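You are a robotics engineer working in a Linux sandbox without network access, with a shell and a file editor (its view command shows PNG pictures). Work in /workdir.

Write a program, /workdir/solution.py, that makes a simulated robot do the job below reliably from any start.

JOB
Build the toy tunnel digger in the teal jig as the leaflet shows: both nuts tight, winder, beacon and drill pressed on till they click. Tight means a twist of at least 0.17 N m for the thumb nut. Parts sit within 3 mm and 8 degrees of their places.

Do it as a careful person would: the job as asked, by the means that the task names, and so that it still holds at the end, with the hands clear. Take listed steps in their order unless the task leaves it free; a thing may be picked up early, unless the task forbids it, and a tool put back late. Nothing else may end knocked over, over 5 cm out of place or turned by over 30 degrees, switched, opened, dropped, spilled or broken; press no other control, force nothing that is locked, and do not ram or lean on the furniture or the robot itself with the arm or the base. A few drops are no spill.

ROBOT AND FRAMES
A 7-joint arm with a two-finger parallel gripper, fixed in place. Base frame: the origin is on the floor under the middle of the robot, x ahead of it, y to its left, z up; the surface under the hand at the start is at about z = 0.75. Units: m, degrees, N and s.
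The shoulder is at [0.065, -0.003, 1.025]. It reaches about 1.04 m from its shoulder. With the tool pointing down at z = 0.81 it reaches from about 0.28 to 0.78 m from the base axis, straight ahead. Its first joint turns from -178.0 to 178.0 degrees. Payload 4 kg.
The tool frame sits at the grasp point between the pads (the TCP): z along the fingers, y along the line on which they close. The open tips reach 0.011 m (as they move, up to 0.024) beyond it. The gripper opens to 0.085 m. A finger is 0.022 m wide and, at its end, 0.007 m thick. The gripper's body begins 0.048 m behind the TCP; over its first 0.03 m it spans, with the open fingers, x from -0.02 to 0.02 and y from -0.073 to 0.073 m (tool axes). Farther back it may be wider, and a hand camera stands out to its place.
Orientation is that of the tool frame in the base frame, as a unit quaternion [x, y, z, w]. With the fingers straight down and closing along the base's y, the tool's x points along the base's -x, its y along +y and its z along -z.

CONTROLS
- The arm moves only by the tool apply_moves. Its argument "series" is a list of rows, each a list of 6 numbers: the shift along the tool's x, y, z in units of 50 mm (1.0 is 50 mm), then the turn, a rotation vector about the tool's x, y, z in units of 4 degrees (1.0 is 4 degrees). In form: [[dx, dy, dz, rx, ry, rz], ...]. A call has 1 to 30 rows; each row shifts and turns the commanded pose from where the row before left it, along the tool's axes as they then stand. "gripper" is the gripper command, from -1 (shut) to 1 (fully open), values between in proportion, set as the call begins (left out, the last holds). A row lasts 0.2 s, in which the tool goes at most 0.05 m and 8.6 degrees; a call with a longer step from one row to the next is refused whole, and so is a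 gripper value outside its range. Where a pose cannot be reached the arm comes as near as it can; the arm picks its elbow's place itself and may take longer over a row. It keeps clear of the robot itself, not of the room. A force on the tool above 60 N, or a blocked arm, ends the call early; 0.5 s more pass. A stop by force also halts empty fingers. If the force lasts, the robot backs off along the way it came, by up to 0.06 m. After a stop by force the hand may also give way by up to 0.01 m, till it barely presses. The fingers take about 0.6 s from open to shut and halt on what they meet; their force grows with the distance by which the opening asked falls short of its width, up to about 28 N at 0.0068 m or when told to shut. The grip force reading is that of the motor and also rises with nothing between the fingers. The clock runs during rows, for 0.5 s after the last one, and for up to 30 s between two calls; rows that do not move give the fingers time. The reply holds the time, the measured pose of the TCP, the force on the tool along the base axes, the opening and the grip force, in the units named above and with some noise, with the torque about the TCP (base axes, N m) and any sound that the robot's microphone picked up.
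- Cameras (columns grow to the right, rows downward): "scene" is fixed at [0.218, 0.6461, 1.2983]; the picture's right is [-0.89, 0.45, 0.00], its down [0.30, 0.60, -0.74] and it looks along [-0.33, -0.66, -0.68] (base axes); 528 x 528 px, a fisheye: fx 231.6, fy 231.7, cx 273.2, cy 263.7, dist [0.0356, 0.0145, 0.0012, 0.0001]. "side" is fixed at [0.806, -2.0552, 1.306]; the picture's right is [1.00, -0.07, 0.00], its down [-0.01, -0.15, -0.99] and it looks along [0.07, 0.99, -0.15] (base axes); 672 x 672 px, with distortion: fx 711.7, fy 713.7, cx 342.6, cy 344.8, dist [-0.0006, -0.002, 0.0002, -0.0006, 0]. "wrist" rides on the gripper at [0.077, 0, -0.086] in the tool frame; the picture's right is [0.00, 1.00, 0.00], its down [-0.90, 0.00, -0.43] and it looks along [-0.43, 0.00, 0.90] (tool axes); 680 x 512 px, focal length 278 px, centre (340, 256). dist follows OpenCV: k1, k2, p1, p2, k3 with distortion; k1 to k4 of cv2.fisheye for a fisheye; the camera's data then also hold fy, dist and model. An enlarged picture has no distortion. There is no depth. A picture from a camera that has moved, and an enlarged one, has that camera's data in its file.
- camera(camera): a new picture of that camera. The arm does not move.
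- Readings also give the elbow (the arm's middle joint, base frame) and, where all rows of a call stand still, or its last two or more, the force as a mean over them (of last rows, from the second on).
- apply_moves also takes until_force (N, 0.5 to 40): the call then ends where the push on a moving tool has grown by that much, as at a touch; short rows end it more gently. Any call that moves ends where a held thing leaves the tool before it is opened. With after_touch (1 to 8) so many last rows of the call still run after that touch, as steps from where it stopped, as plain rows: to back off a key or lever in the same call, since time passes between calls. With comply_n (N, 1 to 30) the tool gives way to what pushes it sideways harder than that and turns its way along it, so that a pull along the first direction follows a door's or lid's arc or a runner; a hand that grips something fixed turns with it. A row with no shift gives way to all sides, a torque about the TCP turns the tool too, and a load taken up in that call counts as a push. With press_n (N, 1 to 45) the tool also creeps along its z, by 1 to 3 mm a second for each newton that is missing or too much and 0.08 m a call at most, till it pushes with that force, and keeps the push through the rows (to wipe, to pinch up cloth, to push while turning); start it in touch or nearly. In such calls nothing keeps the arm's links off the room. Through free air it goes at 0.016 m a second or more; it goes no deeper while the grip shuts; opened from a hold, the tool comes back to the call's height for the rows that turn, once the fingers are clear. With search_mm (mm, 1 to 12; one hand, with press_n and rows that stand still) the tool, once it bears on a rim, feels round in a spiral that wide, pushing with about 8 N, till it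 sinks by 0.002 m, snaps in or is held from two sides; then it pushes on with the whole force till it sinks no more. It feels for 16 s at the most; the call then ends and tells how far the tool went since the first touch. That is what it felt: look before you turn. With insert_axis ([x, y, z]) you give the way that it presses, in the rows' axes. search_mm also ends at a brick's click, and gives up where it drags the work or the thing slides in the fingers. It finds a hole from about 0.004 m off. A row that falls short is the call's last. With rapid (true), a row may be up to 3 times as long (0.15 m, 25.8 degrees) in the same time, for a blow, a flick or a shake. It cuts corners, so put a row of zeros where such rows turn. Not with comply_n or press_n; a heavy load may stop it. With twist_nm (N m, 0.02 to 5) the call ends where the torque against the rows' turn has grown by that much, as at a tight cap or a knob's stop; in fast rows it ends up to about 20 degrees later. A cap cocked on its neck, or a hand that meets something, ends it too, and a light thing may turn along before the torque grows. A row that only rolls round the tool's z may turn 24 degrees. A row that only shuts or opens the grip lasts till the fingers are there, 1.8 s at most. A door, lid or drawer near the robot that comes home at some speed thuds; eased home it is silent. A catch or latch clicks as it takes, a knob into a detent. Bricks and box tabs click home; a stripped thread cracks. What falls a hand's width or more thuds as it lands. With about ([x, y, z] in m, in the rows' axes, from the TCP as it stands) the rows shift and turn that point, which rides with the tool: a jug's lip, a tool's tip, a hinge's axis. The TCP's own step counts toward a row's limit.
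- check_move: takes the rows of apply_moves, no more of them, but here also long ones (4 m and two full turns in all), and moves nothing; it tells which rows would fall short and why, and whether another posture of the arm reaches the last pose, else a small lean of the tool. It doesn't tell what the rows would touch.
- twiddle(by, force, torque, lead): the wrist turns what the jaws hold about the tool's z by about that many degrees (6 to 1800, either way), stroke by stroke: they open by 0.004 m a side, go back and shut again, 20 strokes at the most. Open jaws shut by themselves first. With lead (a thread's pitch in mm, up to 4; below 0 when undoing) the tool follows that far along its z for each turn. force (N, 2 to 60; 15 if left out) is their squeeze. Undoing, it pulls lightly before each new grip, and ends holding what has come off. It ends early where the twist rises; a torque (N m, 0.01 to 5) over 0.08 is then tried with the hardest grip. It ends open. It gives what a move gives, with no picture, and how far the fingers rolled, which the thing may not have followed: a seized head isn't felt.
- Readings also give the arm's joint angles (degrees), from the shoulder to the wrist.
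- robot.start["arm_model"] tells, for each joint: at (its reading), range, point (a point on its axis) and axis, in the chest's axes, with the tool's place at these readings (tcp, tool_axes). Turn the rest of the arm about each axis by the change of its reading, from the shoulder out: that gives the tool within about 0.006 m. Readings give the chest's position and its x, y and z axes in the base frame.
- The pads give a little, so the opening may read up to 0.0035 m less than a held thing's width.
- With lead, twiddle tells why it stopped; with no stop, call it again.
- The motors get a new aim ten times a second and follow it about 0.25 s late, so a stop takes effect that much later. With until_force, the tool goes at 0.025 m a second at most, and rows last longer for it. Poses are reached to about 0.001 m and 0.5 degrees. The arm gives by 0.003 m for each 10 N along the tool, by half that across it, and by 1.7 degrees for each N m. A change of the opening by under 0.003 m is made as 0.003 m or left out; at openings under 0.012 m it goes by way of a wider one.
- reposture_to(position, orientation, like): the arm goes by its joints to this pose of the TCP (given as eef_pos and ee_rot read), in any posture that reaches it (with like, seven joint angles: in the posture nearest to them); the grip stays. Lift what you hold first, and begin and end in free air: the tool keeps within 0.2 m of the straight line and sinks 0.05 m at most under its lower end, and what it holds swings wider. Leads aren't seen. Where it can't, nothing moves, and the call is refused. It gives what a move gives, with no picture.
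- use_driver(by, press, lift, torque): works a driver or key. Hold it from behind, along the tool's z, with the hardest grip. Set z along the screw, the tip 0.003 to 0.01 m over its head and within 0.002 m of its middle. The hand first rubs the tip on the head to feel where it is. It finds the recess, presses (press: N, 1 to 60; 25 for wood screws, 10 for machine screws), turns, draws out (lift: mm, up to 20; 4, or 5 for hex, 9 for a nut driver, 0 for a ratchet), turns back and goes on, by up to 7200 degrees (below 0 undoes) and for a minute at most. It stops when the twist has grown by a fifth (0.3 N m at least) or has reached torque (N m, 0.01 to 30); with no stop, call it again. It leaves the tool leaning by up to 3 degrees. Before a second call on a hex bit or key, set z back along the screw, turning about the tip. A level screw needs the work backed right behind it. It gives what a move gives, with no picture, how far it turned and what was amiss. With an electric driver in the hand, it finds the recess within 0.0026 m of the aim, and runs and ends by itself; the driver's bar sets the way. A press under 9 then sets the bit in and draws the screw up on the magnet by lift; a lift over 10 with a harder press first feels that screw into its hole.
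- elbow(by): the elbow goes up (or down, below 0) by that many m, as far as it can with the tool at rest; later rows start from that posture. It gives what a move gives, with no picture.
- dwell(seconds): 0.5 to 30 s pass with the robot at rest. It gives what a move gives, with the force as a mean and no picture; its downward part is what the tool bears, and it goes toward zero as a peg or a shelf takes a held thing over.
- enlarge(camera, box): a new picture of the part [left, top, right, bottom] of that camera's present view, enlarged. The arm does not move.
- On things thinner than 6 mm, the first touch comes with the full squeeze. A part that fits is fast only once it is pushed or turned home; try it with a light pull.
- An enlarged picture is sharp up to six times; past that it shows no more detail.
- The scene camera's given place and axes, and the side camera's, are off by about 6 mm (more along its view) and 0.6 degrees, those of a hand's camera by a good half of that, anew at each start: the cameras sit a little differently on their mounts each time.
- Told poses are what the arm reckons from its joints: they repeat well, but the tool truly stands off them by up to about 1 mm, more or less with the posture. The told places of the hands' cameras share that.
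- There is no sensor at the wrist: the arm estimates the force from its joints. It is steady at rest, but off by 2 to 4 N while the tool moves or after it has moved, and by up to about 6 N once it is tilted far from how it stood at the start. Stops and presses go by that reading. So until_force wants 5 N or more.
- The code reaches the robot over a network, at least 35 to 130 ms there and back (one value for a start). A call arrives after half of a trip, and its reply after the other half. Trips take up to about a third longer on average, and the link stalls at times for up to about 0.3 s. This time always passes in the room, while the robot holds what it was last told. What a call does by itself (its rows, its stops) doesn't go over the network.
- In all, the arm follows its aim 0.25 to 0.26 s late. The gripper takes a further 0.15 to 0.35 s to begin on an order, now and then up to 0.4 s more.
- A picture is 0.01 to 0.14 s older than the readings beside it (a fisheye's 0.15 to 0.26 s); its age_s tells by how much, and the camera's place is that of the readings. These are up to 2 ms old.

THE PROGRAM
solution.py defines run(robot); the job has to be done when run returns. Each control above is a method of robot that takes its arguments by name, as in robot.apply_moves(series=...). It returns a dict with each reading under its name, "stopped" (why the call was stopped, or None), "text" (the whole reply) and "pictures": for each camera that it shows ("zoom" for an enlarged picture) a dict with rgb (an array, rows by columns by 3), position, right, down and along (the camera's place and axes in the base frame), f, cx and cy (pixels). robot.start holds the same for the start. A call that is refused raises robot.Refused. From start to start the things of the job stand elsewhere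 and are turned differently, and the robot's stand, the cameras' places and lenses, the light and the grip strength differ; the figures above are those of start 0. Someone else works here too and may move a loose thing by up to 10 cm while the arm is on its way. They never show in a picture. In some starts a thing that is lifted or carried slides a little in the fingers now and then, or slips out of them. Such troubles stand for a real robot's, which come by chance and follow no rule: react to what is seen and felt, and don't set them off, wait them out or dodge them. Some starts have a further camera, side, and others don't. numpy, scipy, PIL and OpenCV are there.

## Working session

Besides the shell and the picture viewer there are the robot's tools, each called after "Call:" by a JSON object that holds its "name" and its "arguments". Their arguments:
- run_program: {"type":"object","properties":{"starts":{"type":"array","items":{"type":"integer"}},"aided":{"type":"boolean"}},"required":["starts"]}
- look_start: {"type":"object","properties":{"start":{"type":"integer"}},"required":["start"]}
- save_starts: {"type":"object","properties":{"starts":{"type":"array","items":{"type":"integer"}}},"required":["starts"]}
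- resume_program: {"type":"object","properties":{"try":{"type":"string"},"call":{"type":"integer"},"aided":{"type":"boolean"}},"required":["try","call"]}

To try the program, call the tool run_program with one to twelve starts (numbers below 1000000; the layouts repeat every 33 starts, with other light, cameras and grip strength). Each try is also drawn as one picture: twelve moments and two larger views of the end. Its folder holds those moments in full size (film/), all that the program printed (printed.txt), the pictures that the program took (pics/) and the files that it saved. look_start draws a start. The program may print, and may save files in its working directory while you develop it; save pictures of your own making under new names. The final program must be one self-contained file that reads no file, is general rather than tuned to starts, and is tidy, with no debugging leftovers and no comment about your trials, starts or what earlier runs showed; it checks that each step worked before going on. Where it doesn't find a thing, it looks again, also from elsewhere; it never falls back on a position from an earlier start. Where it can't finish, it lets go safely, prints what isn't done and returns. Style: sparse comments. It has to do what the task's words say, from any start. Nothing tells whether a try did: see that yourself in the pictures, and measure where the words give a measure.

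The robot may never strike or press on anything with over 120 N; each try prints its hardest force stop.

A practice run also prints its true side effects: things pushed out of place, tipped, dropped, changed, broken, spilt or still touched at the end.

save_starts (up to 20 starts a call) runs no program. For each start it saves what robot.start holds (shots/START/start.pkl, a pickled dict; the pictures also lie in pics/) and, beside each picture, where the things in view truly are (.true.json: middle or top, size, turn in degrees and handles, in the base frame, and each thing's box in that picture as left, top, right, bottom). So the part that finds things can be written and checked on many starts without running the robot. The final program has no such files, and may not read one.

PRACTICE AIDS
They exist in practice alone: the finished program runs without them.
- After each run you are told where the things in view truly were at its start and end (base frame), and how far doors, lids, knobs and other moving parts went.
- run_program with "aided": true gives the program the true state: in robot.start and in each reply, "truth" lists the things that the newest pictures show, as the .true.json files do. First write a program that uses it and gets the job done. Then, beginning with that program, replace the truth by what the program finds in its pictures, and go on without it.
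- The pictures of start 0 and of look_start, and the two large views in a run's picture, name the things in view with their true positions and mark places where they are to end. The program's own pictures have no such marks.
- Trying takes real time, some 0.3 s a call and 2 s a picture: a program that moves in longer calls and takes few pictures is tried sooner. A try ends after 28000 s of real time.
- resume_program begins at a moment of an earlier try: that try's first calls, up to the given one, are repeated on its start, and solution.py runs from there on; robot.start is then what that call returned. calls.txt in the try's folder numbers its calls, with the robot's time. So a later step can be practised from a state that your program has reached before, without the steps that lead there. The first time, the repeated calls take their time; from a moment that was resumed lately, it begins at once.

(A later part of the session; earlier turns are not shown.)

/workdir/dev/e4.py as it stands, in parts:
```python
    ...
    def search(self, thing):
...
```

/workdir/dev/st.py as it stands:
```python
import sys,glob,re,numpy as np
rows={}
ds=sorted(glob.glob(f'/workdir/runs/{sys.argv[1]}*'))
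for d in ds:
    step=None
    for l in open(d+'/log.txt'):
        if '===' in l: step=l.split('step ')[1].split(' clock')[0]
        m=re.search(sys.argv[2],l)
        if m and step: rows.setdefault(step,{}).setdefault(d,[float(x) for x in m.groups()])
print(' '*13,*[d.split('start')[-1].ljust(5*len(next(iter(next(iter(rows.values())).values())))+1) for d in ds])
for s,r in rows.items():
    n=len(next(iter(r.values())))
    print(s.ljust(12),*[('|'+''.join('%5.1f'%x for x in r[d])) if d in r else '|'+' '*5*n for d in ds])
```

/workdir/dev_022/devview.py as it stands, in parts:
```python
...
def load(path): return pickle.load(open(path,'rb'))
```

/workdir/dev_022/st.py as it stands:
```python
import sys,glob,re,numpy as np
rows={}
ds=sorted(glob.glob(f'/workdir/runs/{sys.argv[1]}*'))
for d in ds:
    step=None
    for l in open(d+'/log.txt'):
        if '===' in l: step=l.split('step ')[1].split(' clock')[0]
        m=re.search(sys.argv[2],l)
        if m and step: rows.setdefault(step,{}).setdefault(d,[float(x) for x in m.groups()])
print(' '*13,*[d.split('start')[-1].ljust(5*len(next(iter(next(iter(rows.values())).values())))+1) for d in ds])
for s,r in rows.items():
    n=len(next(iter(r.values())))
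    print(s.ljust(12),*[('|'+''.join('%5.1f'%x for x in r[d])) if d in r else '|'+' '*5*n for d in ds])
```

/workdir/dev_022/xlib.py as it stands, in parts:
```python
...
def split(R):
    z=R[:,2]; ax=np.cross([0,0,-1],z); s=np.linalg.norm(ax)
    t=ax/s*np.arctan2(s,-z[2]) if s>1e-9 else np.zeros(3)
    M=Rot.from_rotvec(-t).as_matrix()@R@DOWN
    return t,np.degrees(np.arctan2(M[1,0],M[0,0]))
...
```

View /workdir/pics/m.png

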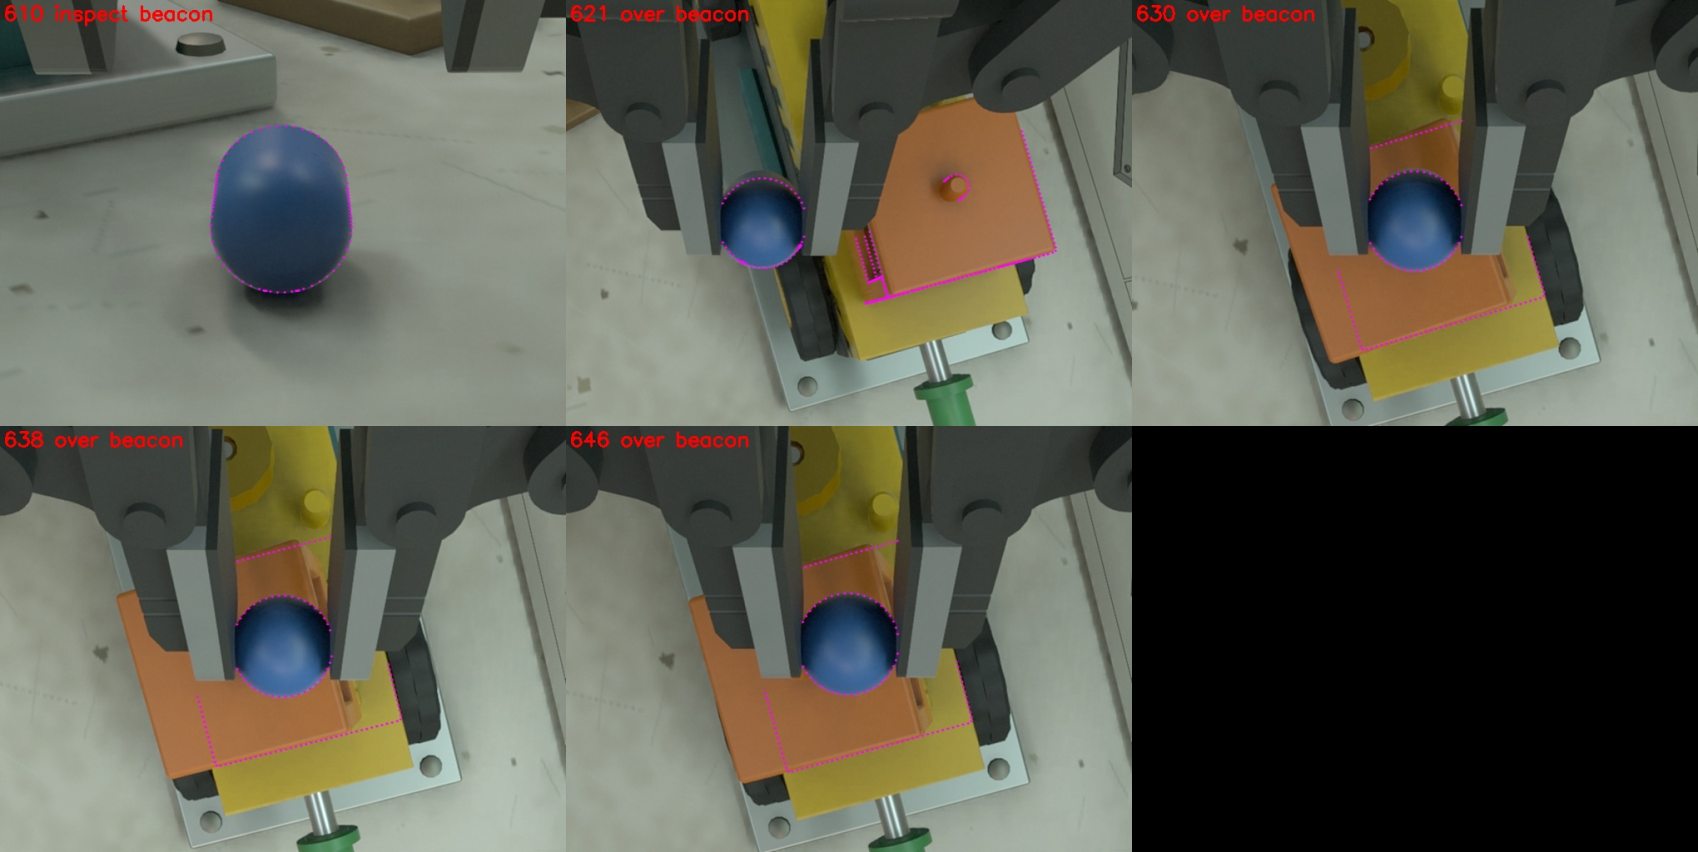

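View /workdir/runs/024_start32/film.png

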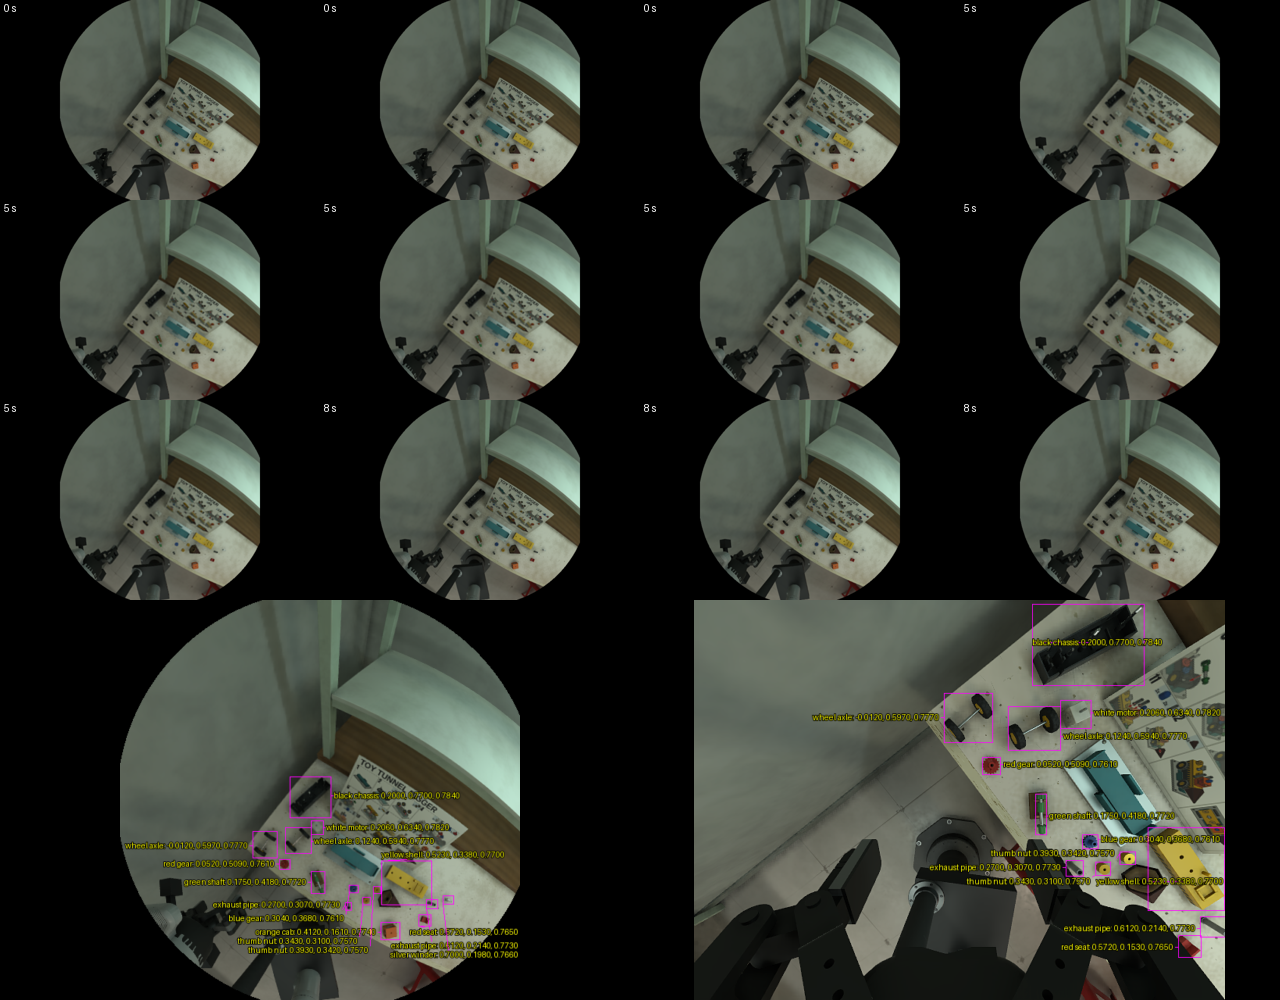

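```bash
cd /workdir; ls shots | sort -n | tr '\n' ' '; python - <<'E'
import pickle,glob,numpy as np
np.set_printoptions(precision=2,suppress=True,linewidth=200)
for d in sorted(glob.glob('shots/*'),key=lambda s:int(s.split('/')[1])):
    s=pickle.load(open(d+'/start.pkl','rb')); p=s['pictures']['scene']
    P=np.array(p['position']); e=np.array(s['eef_pos'])
    print(d[6:].rjust(3),P,'r %.2f az %4.0f'%(np.hypot(*P[:2]),np.degrees(np.arctan2(P[1],P[0]))),np.array(p['along']),'eef az %4.0f'%np.degrees(np.arctan2(e[1],e[0])),e,list(s['pictures']))
E
```

```text
0 1 2 3 4 5 6 7 8 9 10 11 12 13 14 15 16 17 18 19 20 21 22 23 24 25 26 27 28 29 30 31 32 33 34 35   0 [0.22 0.65 1.3 ] r 0.68 az   71 [-0.33 -0.66 -0.68] eef az   55 [0.28 0.39 1.  ] ['scene', 'wrist', 'side']
  1 [0.05 0.5  1.3 ] r 0.50 az   84 [ 0.65  0.01 -0.76] eef az   43 [0.32 0.3  1.09] ['scene', 'wrist', 'side']
  2 [0.4  0.65 1.46] r 0.76 az   58 [ 0.34 -0.23 -0.91] eef az    8 [0.46 0.06 1.1 ] ['scene', 'wrist', 'side']
  3 [0.22 0.65 1.46] r 0.68 az   71 [-0.21 -0.17 -0.96] eef az   43 [0.38 0.35 1.02] ['scene', 'wrist', 'side']
  4 [ 0.4 -0.5  1.3] r 0.64 az  -51 [-0.26  0.69 -0.68] eef az    6 [0.5  0.05 1.06] ['scene', 'wrist', 'side']
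  5 [0.22 0.5  1.46] r 0.54 az   66 [-0.29 -0.19 -0.94] eef az   38 [0.41 0.32 1.09] ['scene', 'wrist', 'side']
  6 [0.05 0.5  1.3 ] r 0.50 az   84 [ 0.47  0.17 -0.86] eef az   31 [0.4  0.24 1.07] ['scene', 'wrist', 'side']
  7 [0.22 0.65 1.46] r 0.69 az   71 [ 0.27  0.28 -0.92] eef az   67 [0.17 0.4  1.02] ['scene', 'wrist', 'side']
  8 [0.4  0.65 1.46] r 0.76 az   58 [-0.25 -0.75 -0.61] eef az   38 [0.42 0.33 1.02] ['scene', 'wrist', 'side']
  9 [0.22 0.65 1.46] r 0.68 az   71 [-0.32 -0.39 -0.87] eef az   29 [0.4  0.23 1.08] ['scene', 'wrist', 'side']
 10 [ 0.4  -0.65  1.46] r 0.76 az  -58 [-0.57  0.52 -0.63] eef az   53 [0.27 0.37 1.11] ['scene', 'wrist', 'side']
 11 [0.4  0.65 1.46] r 0.76 az   58 [-0.52 -0.61 -0.6 ] eef az   -9 [ 0.54 -0.09  1.03] ['scene', 'wrist', 'side']
 12 [0.05 0.65 1.46] r 0.65 az   86 [ 0.02  0.15 -0.99] eef az   69 [0.16 0.43 1.03] ['scene', 'wrist', 'side']
 13 [0.22 0.65 1.3 ] r 0.69 az   71 [-0.25 -0.1  -0.96] eef az   53 [0.28 0.37 1.06] ['scene', 'wrist', 'side']
 14 [0.4  0.5  1.46] r 0.64 az   51 [-0.35 -0.68 -0.64] eef az   48 [0.31 0.35 1.  ] ['scene', 'wrist', 'side']
 15 [0.22 0.65 1.3 ] r 0.68 az   71 [ 0.38 -0.82 -0.44] eef az   21 [0.43 0.16 1.01] ['scene', 'wrist', 'side']
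 16 [ 0.22 -0.64  1.46] r 0.68 az  -71 [-0.16  0.86 -0.49] eef az   32 [0.46 0.29 1.06] ['scene', 'wrist', 'side']
 17 [0.4  0.65 1.46] r 0.76 az   58 [ 0.14 -0.04 -0.99] eef az   81 [0.07 0.45 1.08] ['scene', 'wrist', 'side']
 18 [ 0.4  -0.64  1.46] r 0.76 az  -58 [ 0.42  0.91 -0.04] eef az   47 [0.3  0.31 1.05] ['scene', 'wrist', 'side']
 19 [0.4  0.5  1.46] r 0.64 az   51 [-0.36 -0.44 -0.82] eef az   34 [0.45 0.3  1.06] ['scene', 'wrist', 'side']
 20 [0.05 0.5  1.46] r 0.50 az   84 [ 0.75  0.1  -0.65] eef az  -30 [ 0.45 -0.25  1.03] ['scene', 'wrist', 'side']
 21 [0.05 0.5  1.3 ] r 0.51 az   84 [ 0.61  0.5  -0.61] eef az   37 [0.39 0.3  1.03] ['scene', 'wrist', 'side']
 22 [0.05 0.65 1.46] r 0.65 az   85 [ 0.65  0.29 -0.7 ] eef az   54 [0.22 0.31 1.11] ['scene', 'wrist', 'side']
 23 [0.22 0.5  1.46] r 0.55 az   66 [ 0.06 -0.2  -0.98] eef az   95 [-0.04  0.46  1.02] ['scene', 'wrist', 'side']
 24 [0.4  0.65 1.3 ] r 0.76 az   59 [-0.66 -0.27 -0.7 ] eef az   68 [0.17 0.42 1.05] ['scene', 'wrist', 'side']
 25 [0.4 0.5 1.3] r 0.64 az   51 [ 0.6  -0.11 -0.79] eef az   41 [0.35 0.3  1.03] ['scene', 'wrist', 'side']
 26 [0.4  0.65 1.3 ] r 0.76 az   59 [-0.62 -0.5  -0.6 ] eef az   18 [0.51 0.16 1.01] ['scene', 'wrist', 'side']
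 27 [0.4  0.5  1.46] r 0.64 az   51 [ 0.18 -0.69 -0.7 ] eef az  -11 [ 0.45 -0.09  1.04] ['scene', 'wrist', 'side']
 28 [0.4  0.5  1.46] r 0.64 az   51 [-0.36 -0.24 -0.9 ] eef az   85 [0.04 0.46 1.03] ['scene', 'wrist', 'side']
 29 [ 0.4  -0.65  1.46] r 0.76 az  -58 [-0.1   0.36 -0.93] eef az  -71 [ 0.15 -0.43  1.02] ['scene', 'wrist', 'side']
 30 [0.22 0.65 1.3 ] r 0.68 az   71 [-0.15 -0.35 -0.92] eef az   72 [0.12 0.36 1.11] ['scene', 'wrist', 'side']
 31 [ 0.22 -0.5   1.3 ] r 0.55 az  -66 [ 0.74  0.24 -0.63] eef az   46 [0.32 0.33 1.09] ['scene', 'wrist', 'side']
 32 [0.22 0.5  1.46] r 0.55 az   66 [ 0.06  0.33 -0.94] eef az   94 [-0.03  0.38  1.1 ] ['scene', 'wrist', 'side']
 33 [0.22 0.65 1.46] r 0.68 az   71 [-0.23 -0.57 -0.79] eef az   16 [0.47 0.14 1.01] ['scene', 'wrist', 'side']
 34 [0.22 0.65 1.3 ] r 0.68 az   71 [-0.2  -0.22 -0.96] eef az   14 [0.41 0.11 1.07] ['scene', 'wrist', 'side']
 35 [0.22 0.5  1.3 ] r 0.54 az   66 [ 0.2  -0.36 -0.91] eef az   -5 [ 0.48 -0.04  1.04] ['scene', 'wrist', 'side']
```

```bash
cd /workdir; for s in 30 5; do awk '/step 16/{f=1} f' runs/024_start$s/log.txt | cut -c1-200 | head -24; done; sed -n 542,543p runs/024_start30/replies.txt | cut -c1-700;  sed -n 532p runs/024_start5/replies.txt | cut -c1-700; sed -n 413p runs/024_start5/replies.txt | cut -c1-700; grep -h -o "(row [0-9]*: [^;]*;" runs/02[0-4]*/replies.txt | sed 's/row [0-9]*//' | sort | uniq -c
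```

```text
540 === step 16 drill clock 955.20 real 1362.12
540 plan drill 3.58 0.00 1.29 0.289 True tilt 34.85 roll -70.14
542 glide stopped None (0.0403 3.88) (28.10 71.70 -11.50 23.90 0.5 117.10 -71.00) ()
543 glide stopped None (0.0523 4.13) (28.10 70.40 -11.50 24.50 0.4 117.60 -71.10) ()
544 glide stopped None (0.0602 4.40) (28.00 69.10 -11.50 25.60 0.4 117.10 -71.20) ()
544 TROUBLE the arm was stopped on its way
544 plan drill 3.58 0.00 1.29 0.289 True tilt 34.85 roll -70.14
545 glide stopped None (0.0678 4.34) (28.00 68.50 -11.50 25.60 0.3 117.70 -71.30) ()
546 glide stopped None (0.075 4.40) (28.00 67.90 -11.50 25.60 0.2 118.20 -71.40) ()
549 inspect drill (0.8 0.06 0.00 0.00) 246 moved (0.873 -0.054 -0.00) 0.0822
556 toy shell 0.826 0.822 77 (-0.182 -0.044 0.00) 0.207
556 hold 0.743 (0.618 0.499 0.082) -1.30 | 0.685 (0.1 0.5 1.00) 0.5 | 0.602 (0.131 0.515 0.95) 0.3 | w 70.90 
556 support shaft 0.319 12 (0.00 1.00 -0.00) -0.0342 tilt 0.458 posture (0.6 59.10 -84.90 0.5)
559 insert (-0.6 0.5 1.30) force (3.00 -0.7 4.70) (heard: snap)
563 toy shell 0.848 0.849 74 (-0.397 0.051 0.00) -0.174
563 placed drill 0.709 0.636 246 (0.113 0.473 -0.39) 0.382 free 0.809 (-0.275 0.471 -0.166) (-0.00 1.50 0.4)
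530 === step 16 drill clock 920.60 real 1294.37
530 plan drill 3.64 0.00 1.29 0.349 True tilt 34.85 roll -70.43
532 glide stopped None (0.0204 0.881) (28.90 74.50 -4.90 20.50 -4.90 117.80 -73.00) ()
533 glide stopped None (0.0464 1.15) (27.60 71.40 -11.20 23.40 0.1 117.80 -74.70) ()
534 glide stopped None (0.0592 2.22) (25.90 70.30 -19.60 24.00 6.60 117.60 -77.20) ()
534 TROUBLE the arm was stopped on its way
534 plan drill 3.64 0.00 1.29 0.349 True tilt 34.85 roll -70.43
535 glide stopped None (0.0675 2.76) (26.80 68.70 -13.70 25.10 1.50 117.30 -75.80) ()
538 inspect drill (0.86 0.03 0.00 0.00) 246 moved (0.271 -0.504 0.00) 0.565
545 toy shell 0.849 0.849 122 (-0.517 -0.519 0.00) 0.0701
545 hold 0.757 (0.513 0.55 0.031) -0.4 | 0.659 (0.159 0.555 0.513) 0.6 | 0.592 (0.351 0.553 0.301) 0.1 | w 70.90 
545 support shaft 0.615 8 (0.00 -0.097 -0.00) 0.00319 tilt 0.229 posture (0.6 59.00 -84.70 0.2)
548 insert (-0.94 0.273 0.781) force (3.20 -1.40 3.00) (heard: snap)
552 toy shell 0.813 0.813 74 (0.186 0.342 0.00) -0.127
552 placed drill 0.669 0.58 246 (-0.555 -0.081 -0.433) 0.182 free 0.822 (-1.10 -0.1 -0.3) (-0.00 1.70 0.2)
542 apply_moves {'series': 15} {'stopped': None, 'clock': 962.3, 'eef_pos': [0.5087, 0.311, 0.8738], 'ee_rot': [0.909, -0.297, -0.241, 0.163], 'wrist_force': [1.7, 0.9, 2.7], 'torque': [-0.01, 0.19, 0.21], 'gripper_width': 0.0196, 'grasp_force': 0.1, 'joint angles': [28.1, 71.7, -11.5, 23.9, 0.5, 117.1, -71.0], 'elbow': [0.4149, 0.1829, 1.1579], 'out of reach, approached as far as the arm can': 'row 12 (row 12: joint 6 at its end (1 is at the shoulder); short by 0.004 m and 4.0 degrees)', "joints allow a turn about the tool's z of": [110.0, -250.0]} "clock: 962.3\neef_pos: [0.5087, 0.311, 0.8738]\nee_rot: [0.909, -0.297, -0.241, 0.163]\nwrist_force: [1.7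, 0.9, 2.7]\ntorque: [-0.01, 0.19, 0.2
543 apply_moves {'series': 6} {'stopped': None, 'clock': 963.2, 'eef_pos': [0.5069, 0.3105, 0.8858], 'ee_rot': [0.91, -0.296, -0.239, 0.161], 'wrist_force': [0.6, 1.0, -1.0], 'torque': [0.04, 0.31, 0.22], 'gripper_width': 0.0196, 'grasp_force': 0.1, 'joint angles': [28.1, 70.4, -11.5, 24.5, 0.4, 117.6, -71.1], 'elbow': [0.4121, 0.1819, 1.1671], 'out of reach, approached as far as the arm can': 'row 1 (row 1: joint 6 at its end (1 is at the shoulder); short by 0.012 m and 0.0 degrees)', "joints allow a turn about the tool's z of": [110.0, -250.0]} "clock: 963.2\neef_pos: [0.5069, 0.3105, 0.8858]\nee_rot: [0.91, -0.296, -0.239, 0.161]\nwrist_force: [0.6, 1.0, -1.0]\ntorque: [0.04, 0.31, 0.22]\
532 apply_moves {'series': 15} {'stopped': None, 'clock': 927.5, 'eef_pos': [0.5166, 0.3106, 0.8547], 'ee_rot': [0.898, -0.33, -0.238, 0.17], 'wrist_force': [-1.0, 0.6, -0.9], 'torque': [-0.15, -0.02, -0.19], 'gripper_width': 0.0196, 'grasp_force': 0.1, 'joint angles': [28.9, 74.5, -4.9, 20.5, -4.9, 117.8, -73.0], 'elbow': [0.4179, 0.1909, 1.1382], 'out of reach, approached as far as the arm can': 'row 13 (row 13: joint 6 at its end (1 is at the shoulder); short by 0.02 m and 1.0 degrees)', "joints allow a turn about the tool's z of": [100.0, -250.0]} "clock: 927.5\neef_pos: [0.5166, 0.3106, 0.8547]\nee_rot: [0.898, -0.33, -0.238, 0.17]\nwrist_force: [-1.0, 0.6, -0.9]\ntorque: [-0.15, -0.02,
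413 apply_moves {'series': 16} {'stopped': None, 'clock': 731.1, 'eef_pos': [0.7416, 0.1941, 0.8417], 'ee_rot': [0.803, -0.595, -0.003, -0.003], 'wrist_force': [-1.4, -1.3, 1.8], 'mean force': [-0.88, -1.09, 1.21], 'torque': [0.25, -0.13, -0.11], 'gripper_width': 0.0359, 'grasp_force': 0.1, 'joint angles': [20.3, 69.8, 25.3, 24.8, -24.1, 87.5, -83.1], 'elbow': [0.433, 0.1321, 1.167], "joints allow a turn about the tool's z of": [90.0, -260.0]} "clock: 731.1\neef_pos: [0.7416, 0.1941, 0.8417]\nee_rot: [0.803, -0.595, -0.003, -0.003]\nwrist_force: [-1.4, -1.3, 1.8]\nmean force: [-0.88, -1.09, 1.21]\ntorque: [0.25, -0.13, -0.11]\ngripper_width: 0.0359\ngrasp_force: 0.1\njoint angles: [20.3, 69.
     52 (: joint 4 at its end (1 is at the shoulder);
     12 (: joint 5, 7 at its end (1 is at the shoulder);
     18 (: joint 6 at its end (1 is at the shoulder);
      6 (: the arm would meet the robot's body;
```

```bash
cd /workdir; grep -l "robot's body" runs/*/replies.txt; grep -h "robot's body" runs/0[0-2][0-3]*/replies.txt | cut -c1-520; ls shots/32/pics; python - <<'E'
import cv2,numpy as np,glob
ims=[cv2.imread(glob.glob(f'/workdir/shots/{s}/pics/*side.png')[0]) for s in (32,1,23)]
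ims=[cv2.resize(i,(640,int(640*i.shape[0]/i.shape[1]))) for i in ims]
h=max(i.shape[0] for i in ims)
cv2.imwrite('/workdir/pics/m.png',np.hstack([np.pad(i,((0,h-i.shape[0]),(0,0),(0,0))) for i in ims]))
E
```

```text
runs/024_start32/replies.txt
000_scene.json
000_scene.png
000_scene.true.json
000_side.json
000_side.png
000_side.true.json
000_wrist.json
000_wrist.png
000_wrist.true.json
```

View /workdir/pics/m.png

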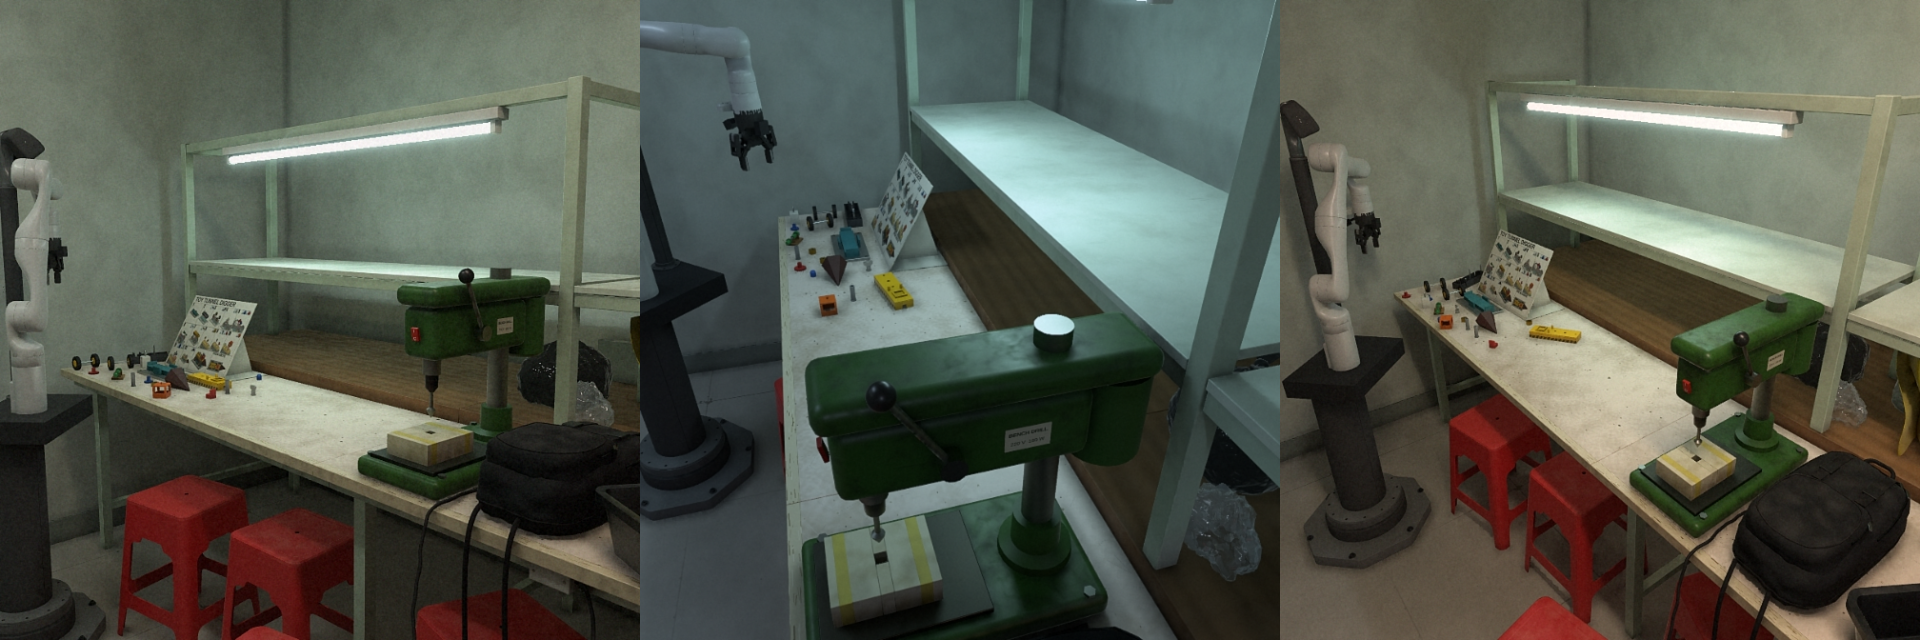

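```bash
cd /workdir; python - <<'E'
import glob,re,numpy as np
A=[]
for f in glob.glob('runs/02[0-4]*/replies.txt'):
    for l in open(f):
        m=re.search(r"'joint angles': (\[[^\]]*\]), 'elbow': (\[[^\]]*\])",l)
        if m: A.append(eval(m[1])+eval(m[2]))
A=np.array(A); print(A.shape)
for a in range(-120,130,20):
    B=A[(A[:,0]>=a)&(A[:,0]<a+20)]
    if len(B): b=B[B[:,1].argmin()]; print(a,len(B),b[:4],b[7:], 'minx',B[:,7].min())
E
cd dev; python st.py 024 'insert \((\S+) (\S+) (\S+)\)' | cut -c1-220; python st.py 024 'peg (\S+) \d+ \((\S+) (\S+) ' | cut -c1-220;  awk '/step 9/{f=1} f' ../runs/024_start18/log.txt | cut -c1-200 | head -30
```

```text
(16940, 10)
-100 3 [-86.1   5.8  -9.   87.9] [ 0.0569 -0.0421  1.4438] minx 0.0569
-80 67 [-75.   33.7 -13.5  45.7] [ 0.1149 -0.226   1.3762] minx 0.1149
-60 336 [-55.1  23.5 -22.4  63.4] [ 0.1499 -0.1389  1.412 ] minx 0.1489
-40 589 [-25.7  15.6 -43.1  83.8] [ 0.1552 -0.0541  1.4309] minx 0.1541
-20 693 [-0.4  5.4 13.6 88.4] [ 0.1012 -0.0059  1.4439] minx 0.1011
0 2030 [ 1.9  5.1 14.  88.7] [ 0.0989 -0.004   1.4441] minx 0.0989
20 2916 [ 29.2   3.7 -30.3  86.8] [0.0841 0.0061 1.445 ] minx 0.0841
40 5775 [55.4  5.1  8.2 88.7] [0.0859 0.0281 1.4439] minx 0.0849
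60 3746 [63.9  5.1 11.8 88.7] [0.0821 0.0322 1.4439] minx 0.0781
80 756 [ 84.8   4.8 -16.7  89. ] [0.069  0.0328 1.4441] minx 0.017
100 27 [106.4   2.9   9.3  90.4] [0.059  0.0229 1.4449] minx -0.0812
120 2 [120.5  46.1  17.3  76.1] [-0.0899  0.2651  1.315 ] minx -0.1261
              12               17               18               21               24               25               27               28               29               30               32               5               
0 chassis    |  0.1  0.5 -0.2 | -0.5  0.2 -0.2 | -0.5  0.8 -0.1 | -0.2  0.9  0.2 |  0.1  0.8  0.9 | -0.1  0.3  0.4 | -0.2  0.1  0.3 |  0.0  1.1 -0.2 | -0.3  0.2  0.0 |  0.1  0.7  0.1 |                | -0.3  0.5  0.5
1 axle       | -0.0  0.1  0.7 |  0.2 -0.0  0.1 | -0.7 -0.0 -0.4 | -0.2 -0.6  0.2 | -0.1 -0.3  0.1 |  0.5  0.5  0.6 |  0.4  0.3  0.1 | -0.3  0.0 -0.3 |  0.4  0.2  1.5 |  0.3  0.5  1.1 |                | -0.4  0.8 -0.1
2 axle       | -0.3 -0.2  0.6 |  0.7  0.4 -0.2 |  0.0  0.0 -0.0 | -0.0  0.5  1.0 | -0.4 -0.1  0.1 | -0.2  0.2  0.3 |  0.2  0.5  0.7 | -0.2 -0.7  1.1 |  0.6  0.6  1.4 |  0.4  0.1  0.1 |                |  0.4  0.3  1.6
3 motor      |                | -0.4  0.2  0.1 |  0.0  0.0  5.9 | -0.8 -0.1  0.5 | -0.6  0.7  0.8 |  0.3 -0.0  0.5 | -0.1  0.4  0.1 | -0.4  0.4  1.0 | -0.3  0.8  0.6 | -0.1  0.5  1.3 |                | -0.1  0.3 -0.6
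4 red gear   |                | -0.4  0.7 -0.2 | -0.2 -0.5 -0.9 |  0.7  0.1  0.7 | -0.1 -0.4 -0.1 |  0.8 -0.1 -0.3 | -0.9  0.0 -1.0 |  0.1 -0.2  0.4 | -0.0  0.2  0.5 |  0.3 -0.1  0.6 |                |  0.8 -0.1 -0.6
5 blue gear  |                | -0.2 -0.2 -0.2 |  0.4  0.4  0.0 |  0.3  0.1 -0.3 |  0.2  0.6  0.5 |  0.2  0.3  0.6 | -0.2  0.3  0.0 |                |  0.1 -0.4 -0.4 | -0.3 -0.4 -0.1 |                | -0.5 -0.0 -0.1
6 shaft      |                | -0.3  0.6 -0.2 |  0.1  0.3 -1.0 |  1.2  0.7  3.7 |  0.5  0.3 -0.2 |  0.1  0.1  0.1 | -0.3  0.4 -0.7 |                | -0.0  0.8  0.6 | -0.1  0.7 -0.3 |                | -0.2  1.1 -0.5
7 shell      |                | -0.1  0.1  2.6 | -0.6  0.0  0.3 |  0.6  0.7  2.3 |  0.4  0.1  0.4 |  0.2  0.2  0.2 |  0.0  0.0  0.4 |                | -0.3  0.3  2.1 | -0.5 -0.4 -0.3 |                | -0.1  0.7  0.3
8 nut        |                |  0.3  0.1  6.0 |  0.2  0.2  5.8 | -0.2 -0.6  6.4 |  0.5 -0.2  5.4 | -0.2 -0.5  5.9 |  0.4 -0.4  5.9 |                | -0.0  0.2  6.0 |  1.4  0.4  5.4 |                |  0.5  0.0  5.4
9 nut        |                | -0.9 -0.2  6.1 |  0.1  0.3  5.5 |  0.2  0.7  6.2 | -0.2  0.1  6.2 | -0.1  0.4  5.8 |  0.3  0.3 11.9 |                |  0.1  0.2  6.1 | -0.2  0.2  6.8 |                |  0.0  0.0  5.6
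10 winder    |                |  0.2  0.8 11.6 | -0.3 -0.2 12.7 |  0.3  0.4  1.6 |  0.1  0.6  2.0 | -0.3  0.2 10.2 |  0.2  0.2 12.5 |                | -0.3  0.1 11.2 |  0.7  0.3 13.0 |                | -0.1  0.6  3.1
11 seat      |                |  0.5  0.2  0.9 | -0.3  0.3  4.9 |  0.1  0.7  5.5 | -0.1 -0.1  0.1 | -0.3  0.8 -0.5 |  0.5  1.0  6.3 |                | -0.4  0.3  1.3 | -0.0  0.0  5.1 |                | -0.2  0.4  5.5
12 cab       |                | -0.3  0.3  0.0 |  0.2  0.7  4.1 | -0.2 -0.1 -0.3 | -0.5  0.6 -0.1 |  0.2  0.1  0.2 | -0.3  0.7  0.8 |                |  0.3  0.5 -0.5 |  0.1  0.3 -0.4 |                | -0.2  0.3  4.4
13 beacon    |                | -0.1  0.0  0.3 | -0.0  0.8  1.1 | -0.2  0.6  0.7 | -0.4  0.8  1.1 | -0.2  0.7  1.2 |  0.4  0.3  9.5 |                | -0.0  0.3  1.2 | -0.1  0.4  1.2 |                |  0.2  0.3  1.3
14 pipe      |                | -0.4  0.5  0.1 | -0.2  0.6  0.4 | -0.6  0.4  0.4 | -0.6  0.3  0.1 | -0.2  0.2  0.5 |                |                |  0.1  0.5  0.1 | -0.2 -0.2  0.3 |                |  0.3  0.1 -1.6
15 pipe      |                |  0.4  0.5 -0.7 |  0.1 -0.1  0.3 | -0.1  0.6  0.4 |  0.4  0.1  0.1 |  0.3 -0.1 -0.0 |                |                |  0.5  0.1 -2.0 | -0.4  0.5  0.4 |                | -0.2 -0.6 -0.3
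16 drill     |                | -0.5 -0.1  0.1 | -1.0 -0.3 -1.6 | -0.8  0.7  1.5 | -1.8 -0.6  2.1 |  2.4  0.1 -1.2 |                |                | -0.6  0.1  0.7 | -0.6  0.5  1.3 |                | -0.9  0.3  0.8
              12               17               18               21               24               25               27               28               29               30               32               5               
8 nut        |                |  0.7 -2.9  0.1 |  0.0 -0.0 -3.4 |  0.0  0.1 -3.4 |  0.7 -0.5 -0.6 |  0.7 -0.6 -0.2 |  0.8  0.1 -0.4 |                |  0.7 -1.0 -0.6 |  0.8 -0.5  0.6 |                |  0.7 -0.5 -0.7
9 nut        |                |  0.8  0.4  0.1 |  0.0 -0.1 -3.4 |  0.8 -0.9  0.1 |  0.8  0.4 -0.2 |  0.8 -0.9  1.2 |  0.7 -0.1 -0.1 |                |  0.0  3.4 -0.1 |  0.8  0.1  0.2 |                |  0.7 -0.9 -0.0
10 winder    |                |  0.3 -3.2  0.0 |  0.7 -2.3 -0.5 |  0.2 -2.6  0.3 |  0.3 -2.8 -1.4 |  0.2 -2.0  1.7 |  0.8  2.3 -0.1 |                |  0.3 -3.5 -0.0 |  0.4 -3.0  0.4 |                |  0.2 -3.1 -0.2
328 === step 9 nut clock 586.00 real 883.71
328 plan nut 3.63 0.3 0.284 1.04 True tilt 12.00 roll -33.74
331 inspect nut (0.44) 147 moved (-1.60 -0.3 0.00) 3.7e-09
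339 toy shell 0.733 0.735 244 (-0.768 -0.461 -0.00) 0.163
339 hold 0.721 (0.036 -0.828 0.00) 0.2 | 0.508 (-0.00 -0.3 6.70) -14.50 | 0.555 (0.561 -0.95 -0.764) 0.00 | w 25.00 
339 peg 0.00 0 (-0.1 -3.40 -0.00)
341 toy shell 0.858 0.859 293 (0.094 0.209 0.00) -0.0593
341 hold 0.607 (-0.039 0.096 -0.014) -0.2 | 0.529 (0.106 0.091 -0.267) -0.2 | 0.479 (2.00 0.3 5.30) -18.30 | w 25.00 
341 peg 0.771 68 (0.507 -0.164 0.00)
345 insert (0.1 0.3 5.50) force (-0.057 0.779 0.6) ()
349 toy shell 0.875 0.874 236 (0.021 0.386 -0.00) -0.2
349 placed nut 0.765 0.765 150 (-0.02 -0.03 0.00) -8.44e-10 free 0.734 (-0.386 0.244 0.98) (-0.00 1.30 -0.00)
351 glide stopped None (0.00947 0.323) (63.90 74.90 -0.9 1.90 0.9 103.20 72.20) ()
352 glide stopped None (0.00684 0.391) (63.90 74.70 0.8 2.50 -0.8 102.40 71.70) ()
353 glide stopped None (0.00772 0.303) (64.00 75.30 1.40 1.10 -1.30 103.50 72.20) ()
353 TROUBLE the arm was stopped on its way
353 plan nut 3.55 0.3 0.21 1.04 True tilt 12.00 roll -3.90
356 inspect nut (0.77) 147 moved (-0.023 0.237 0.00) 1.16e-09
363 toy shell 0.764 0.765 248 (-1.10 0.2 -0.00) -0.535
363 hold 0.702 (-0.98 -0.752 -0.208) 1.30 | 0.4 (0.3 -0.7 -1.60) 0.5 | 0.504 (0.8 -0.5 5.50) -16.80 | w 25.00 
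363 peg 0.00 0 (-0.00 -3.40 -0.00)
365 toy shell 0.8 0.8 294 (-0.004 0.211 0.00) -0.0591
365 hold 0.568 (-0.053 -0.098 -0.005) 0.4 | 0.502 (-0.069 -0.128 0.171) 0.2 | 0.453 (-0.458 -0.163 0.526) 0.6 | w 25.00 
365 peg 0.773 68 (0.503 -0.169 0.00)
369 insert (0.4 0.2 6.40) force (-0.99 0.71 0.2) ()
373 toy shell 0.868 0.868 240 (0.088 0.337 0.00) -0.0784
373 placed nut 0.759 0.758 150 (0.049 0.043 0.023) 1.36e-09 free 0.76 (0.00 0.5 1.20) (0.171 -0.299 0.00)
375 glide stopped None (0.00856 0.288) (64.10 74.90 1.60 2.10 -1.50 102.80 71.00) ()
376 glide stopped None (0.00921 0.288) (64.10 74.70 2.50 2.00 -2.40 103.00 71.00) ()
377 glide stopped None (0.00801 0.368) (64.00 74.90 1.90 2.00 -1.90 102.80 71.00) ()
```

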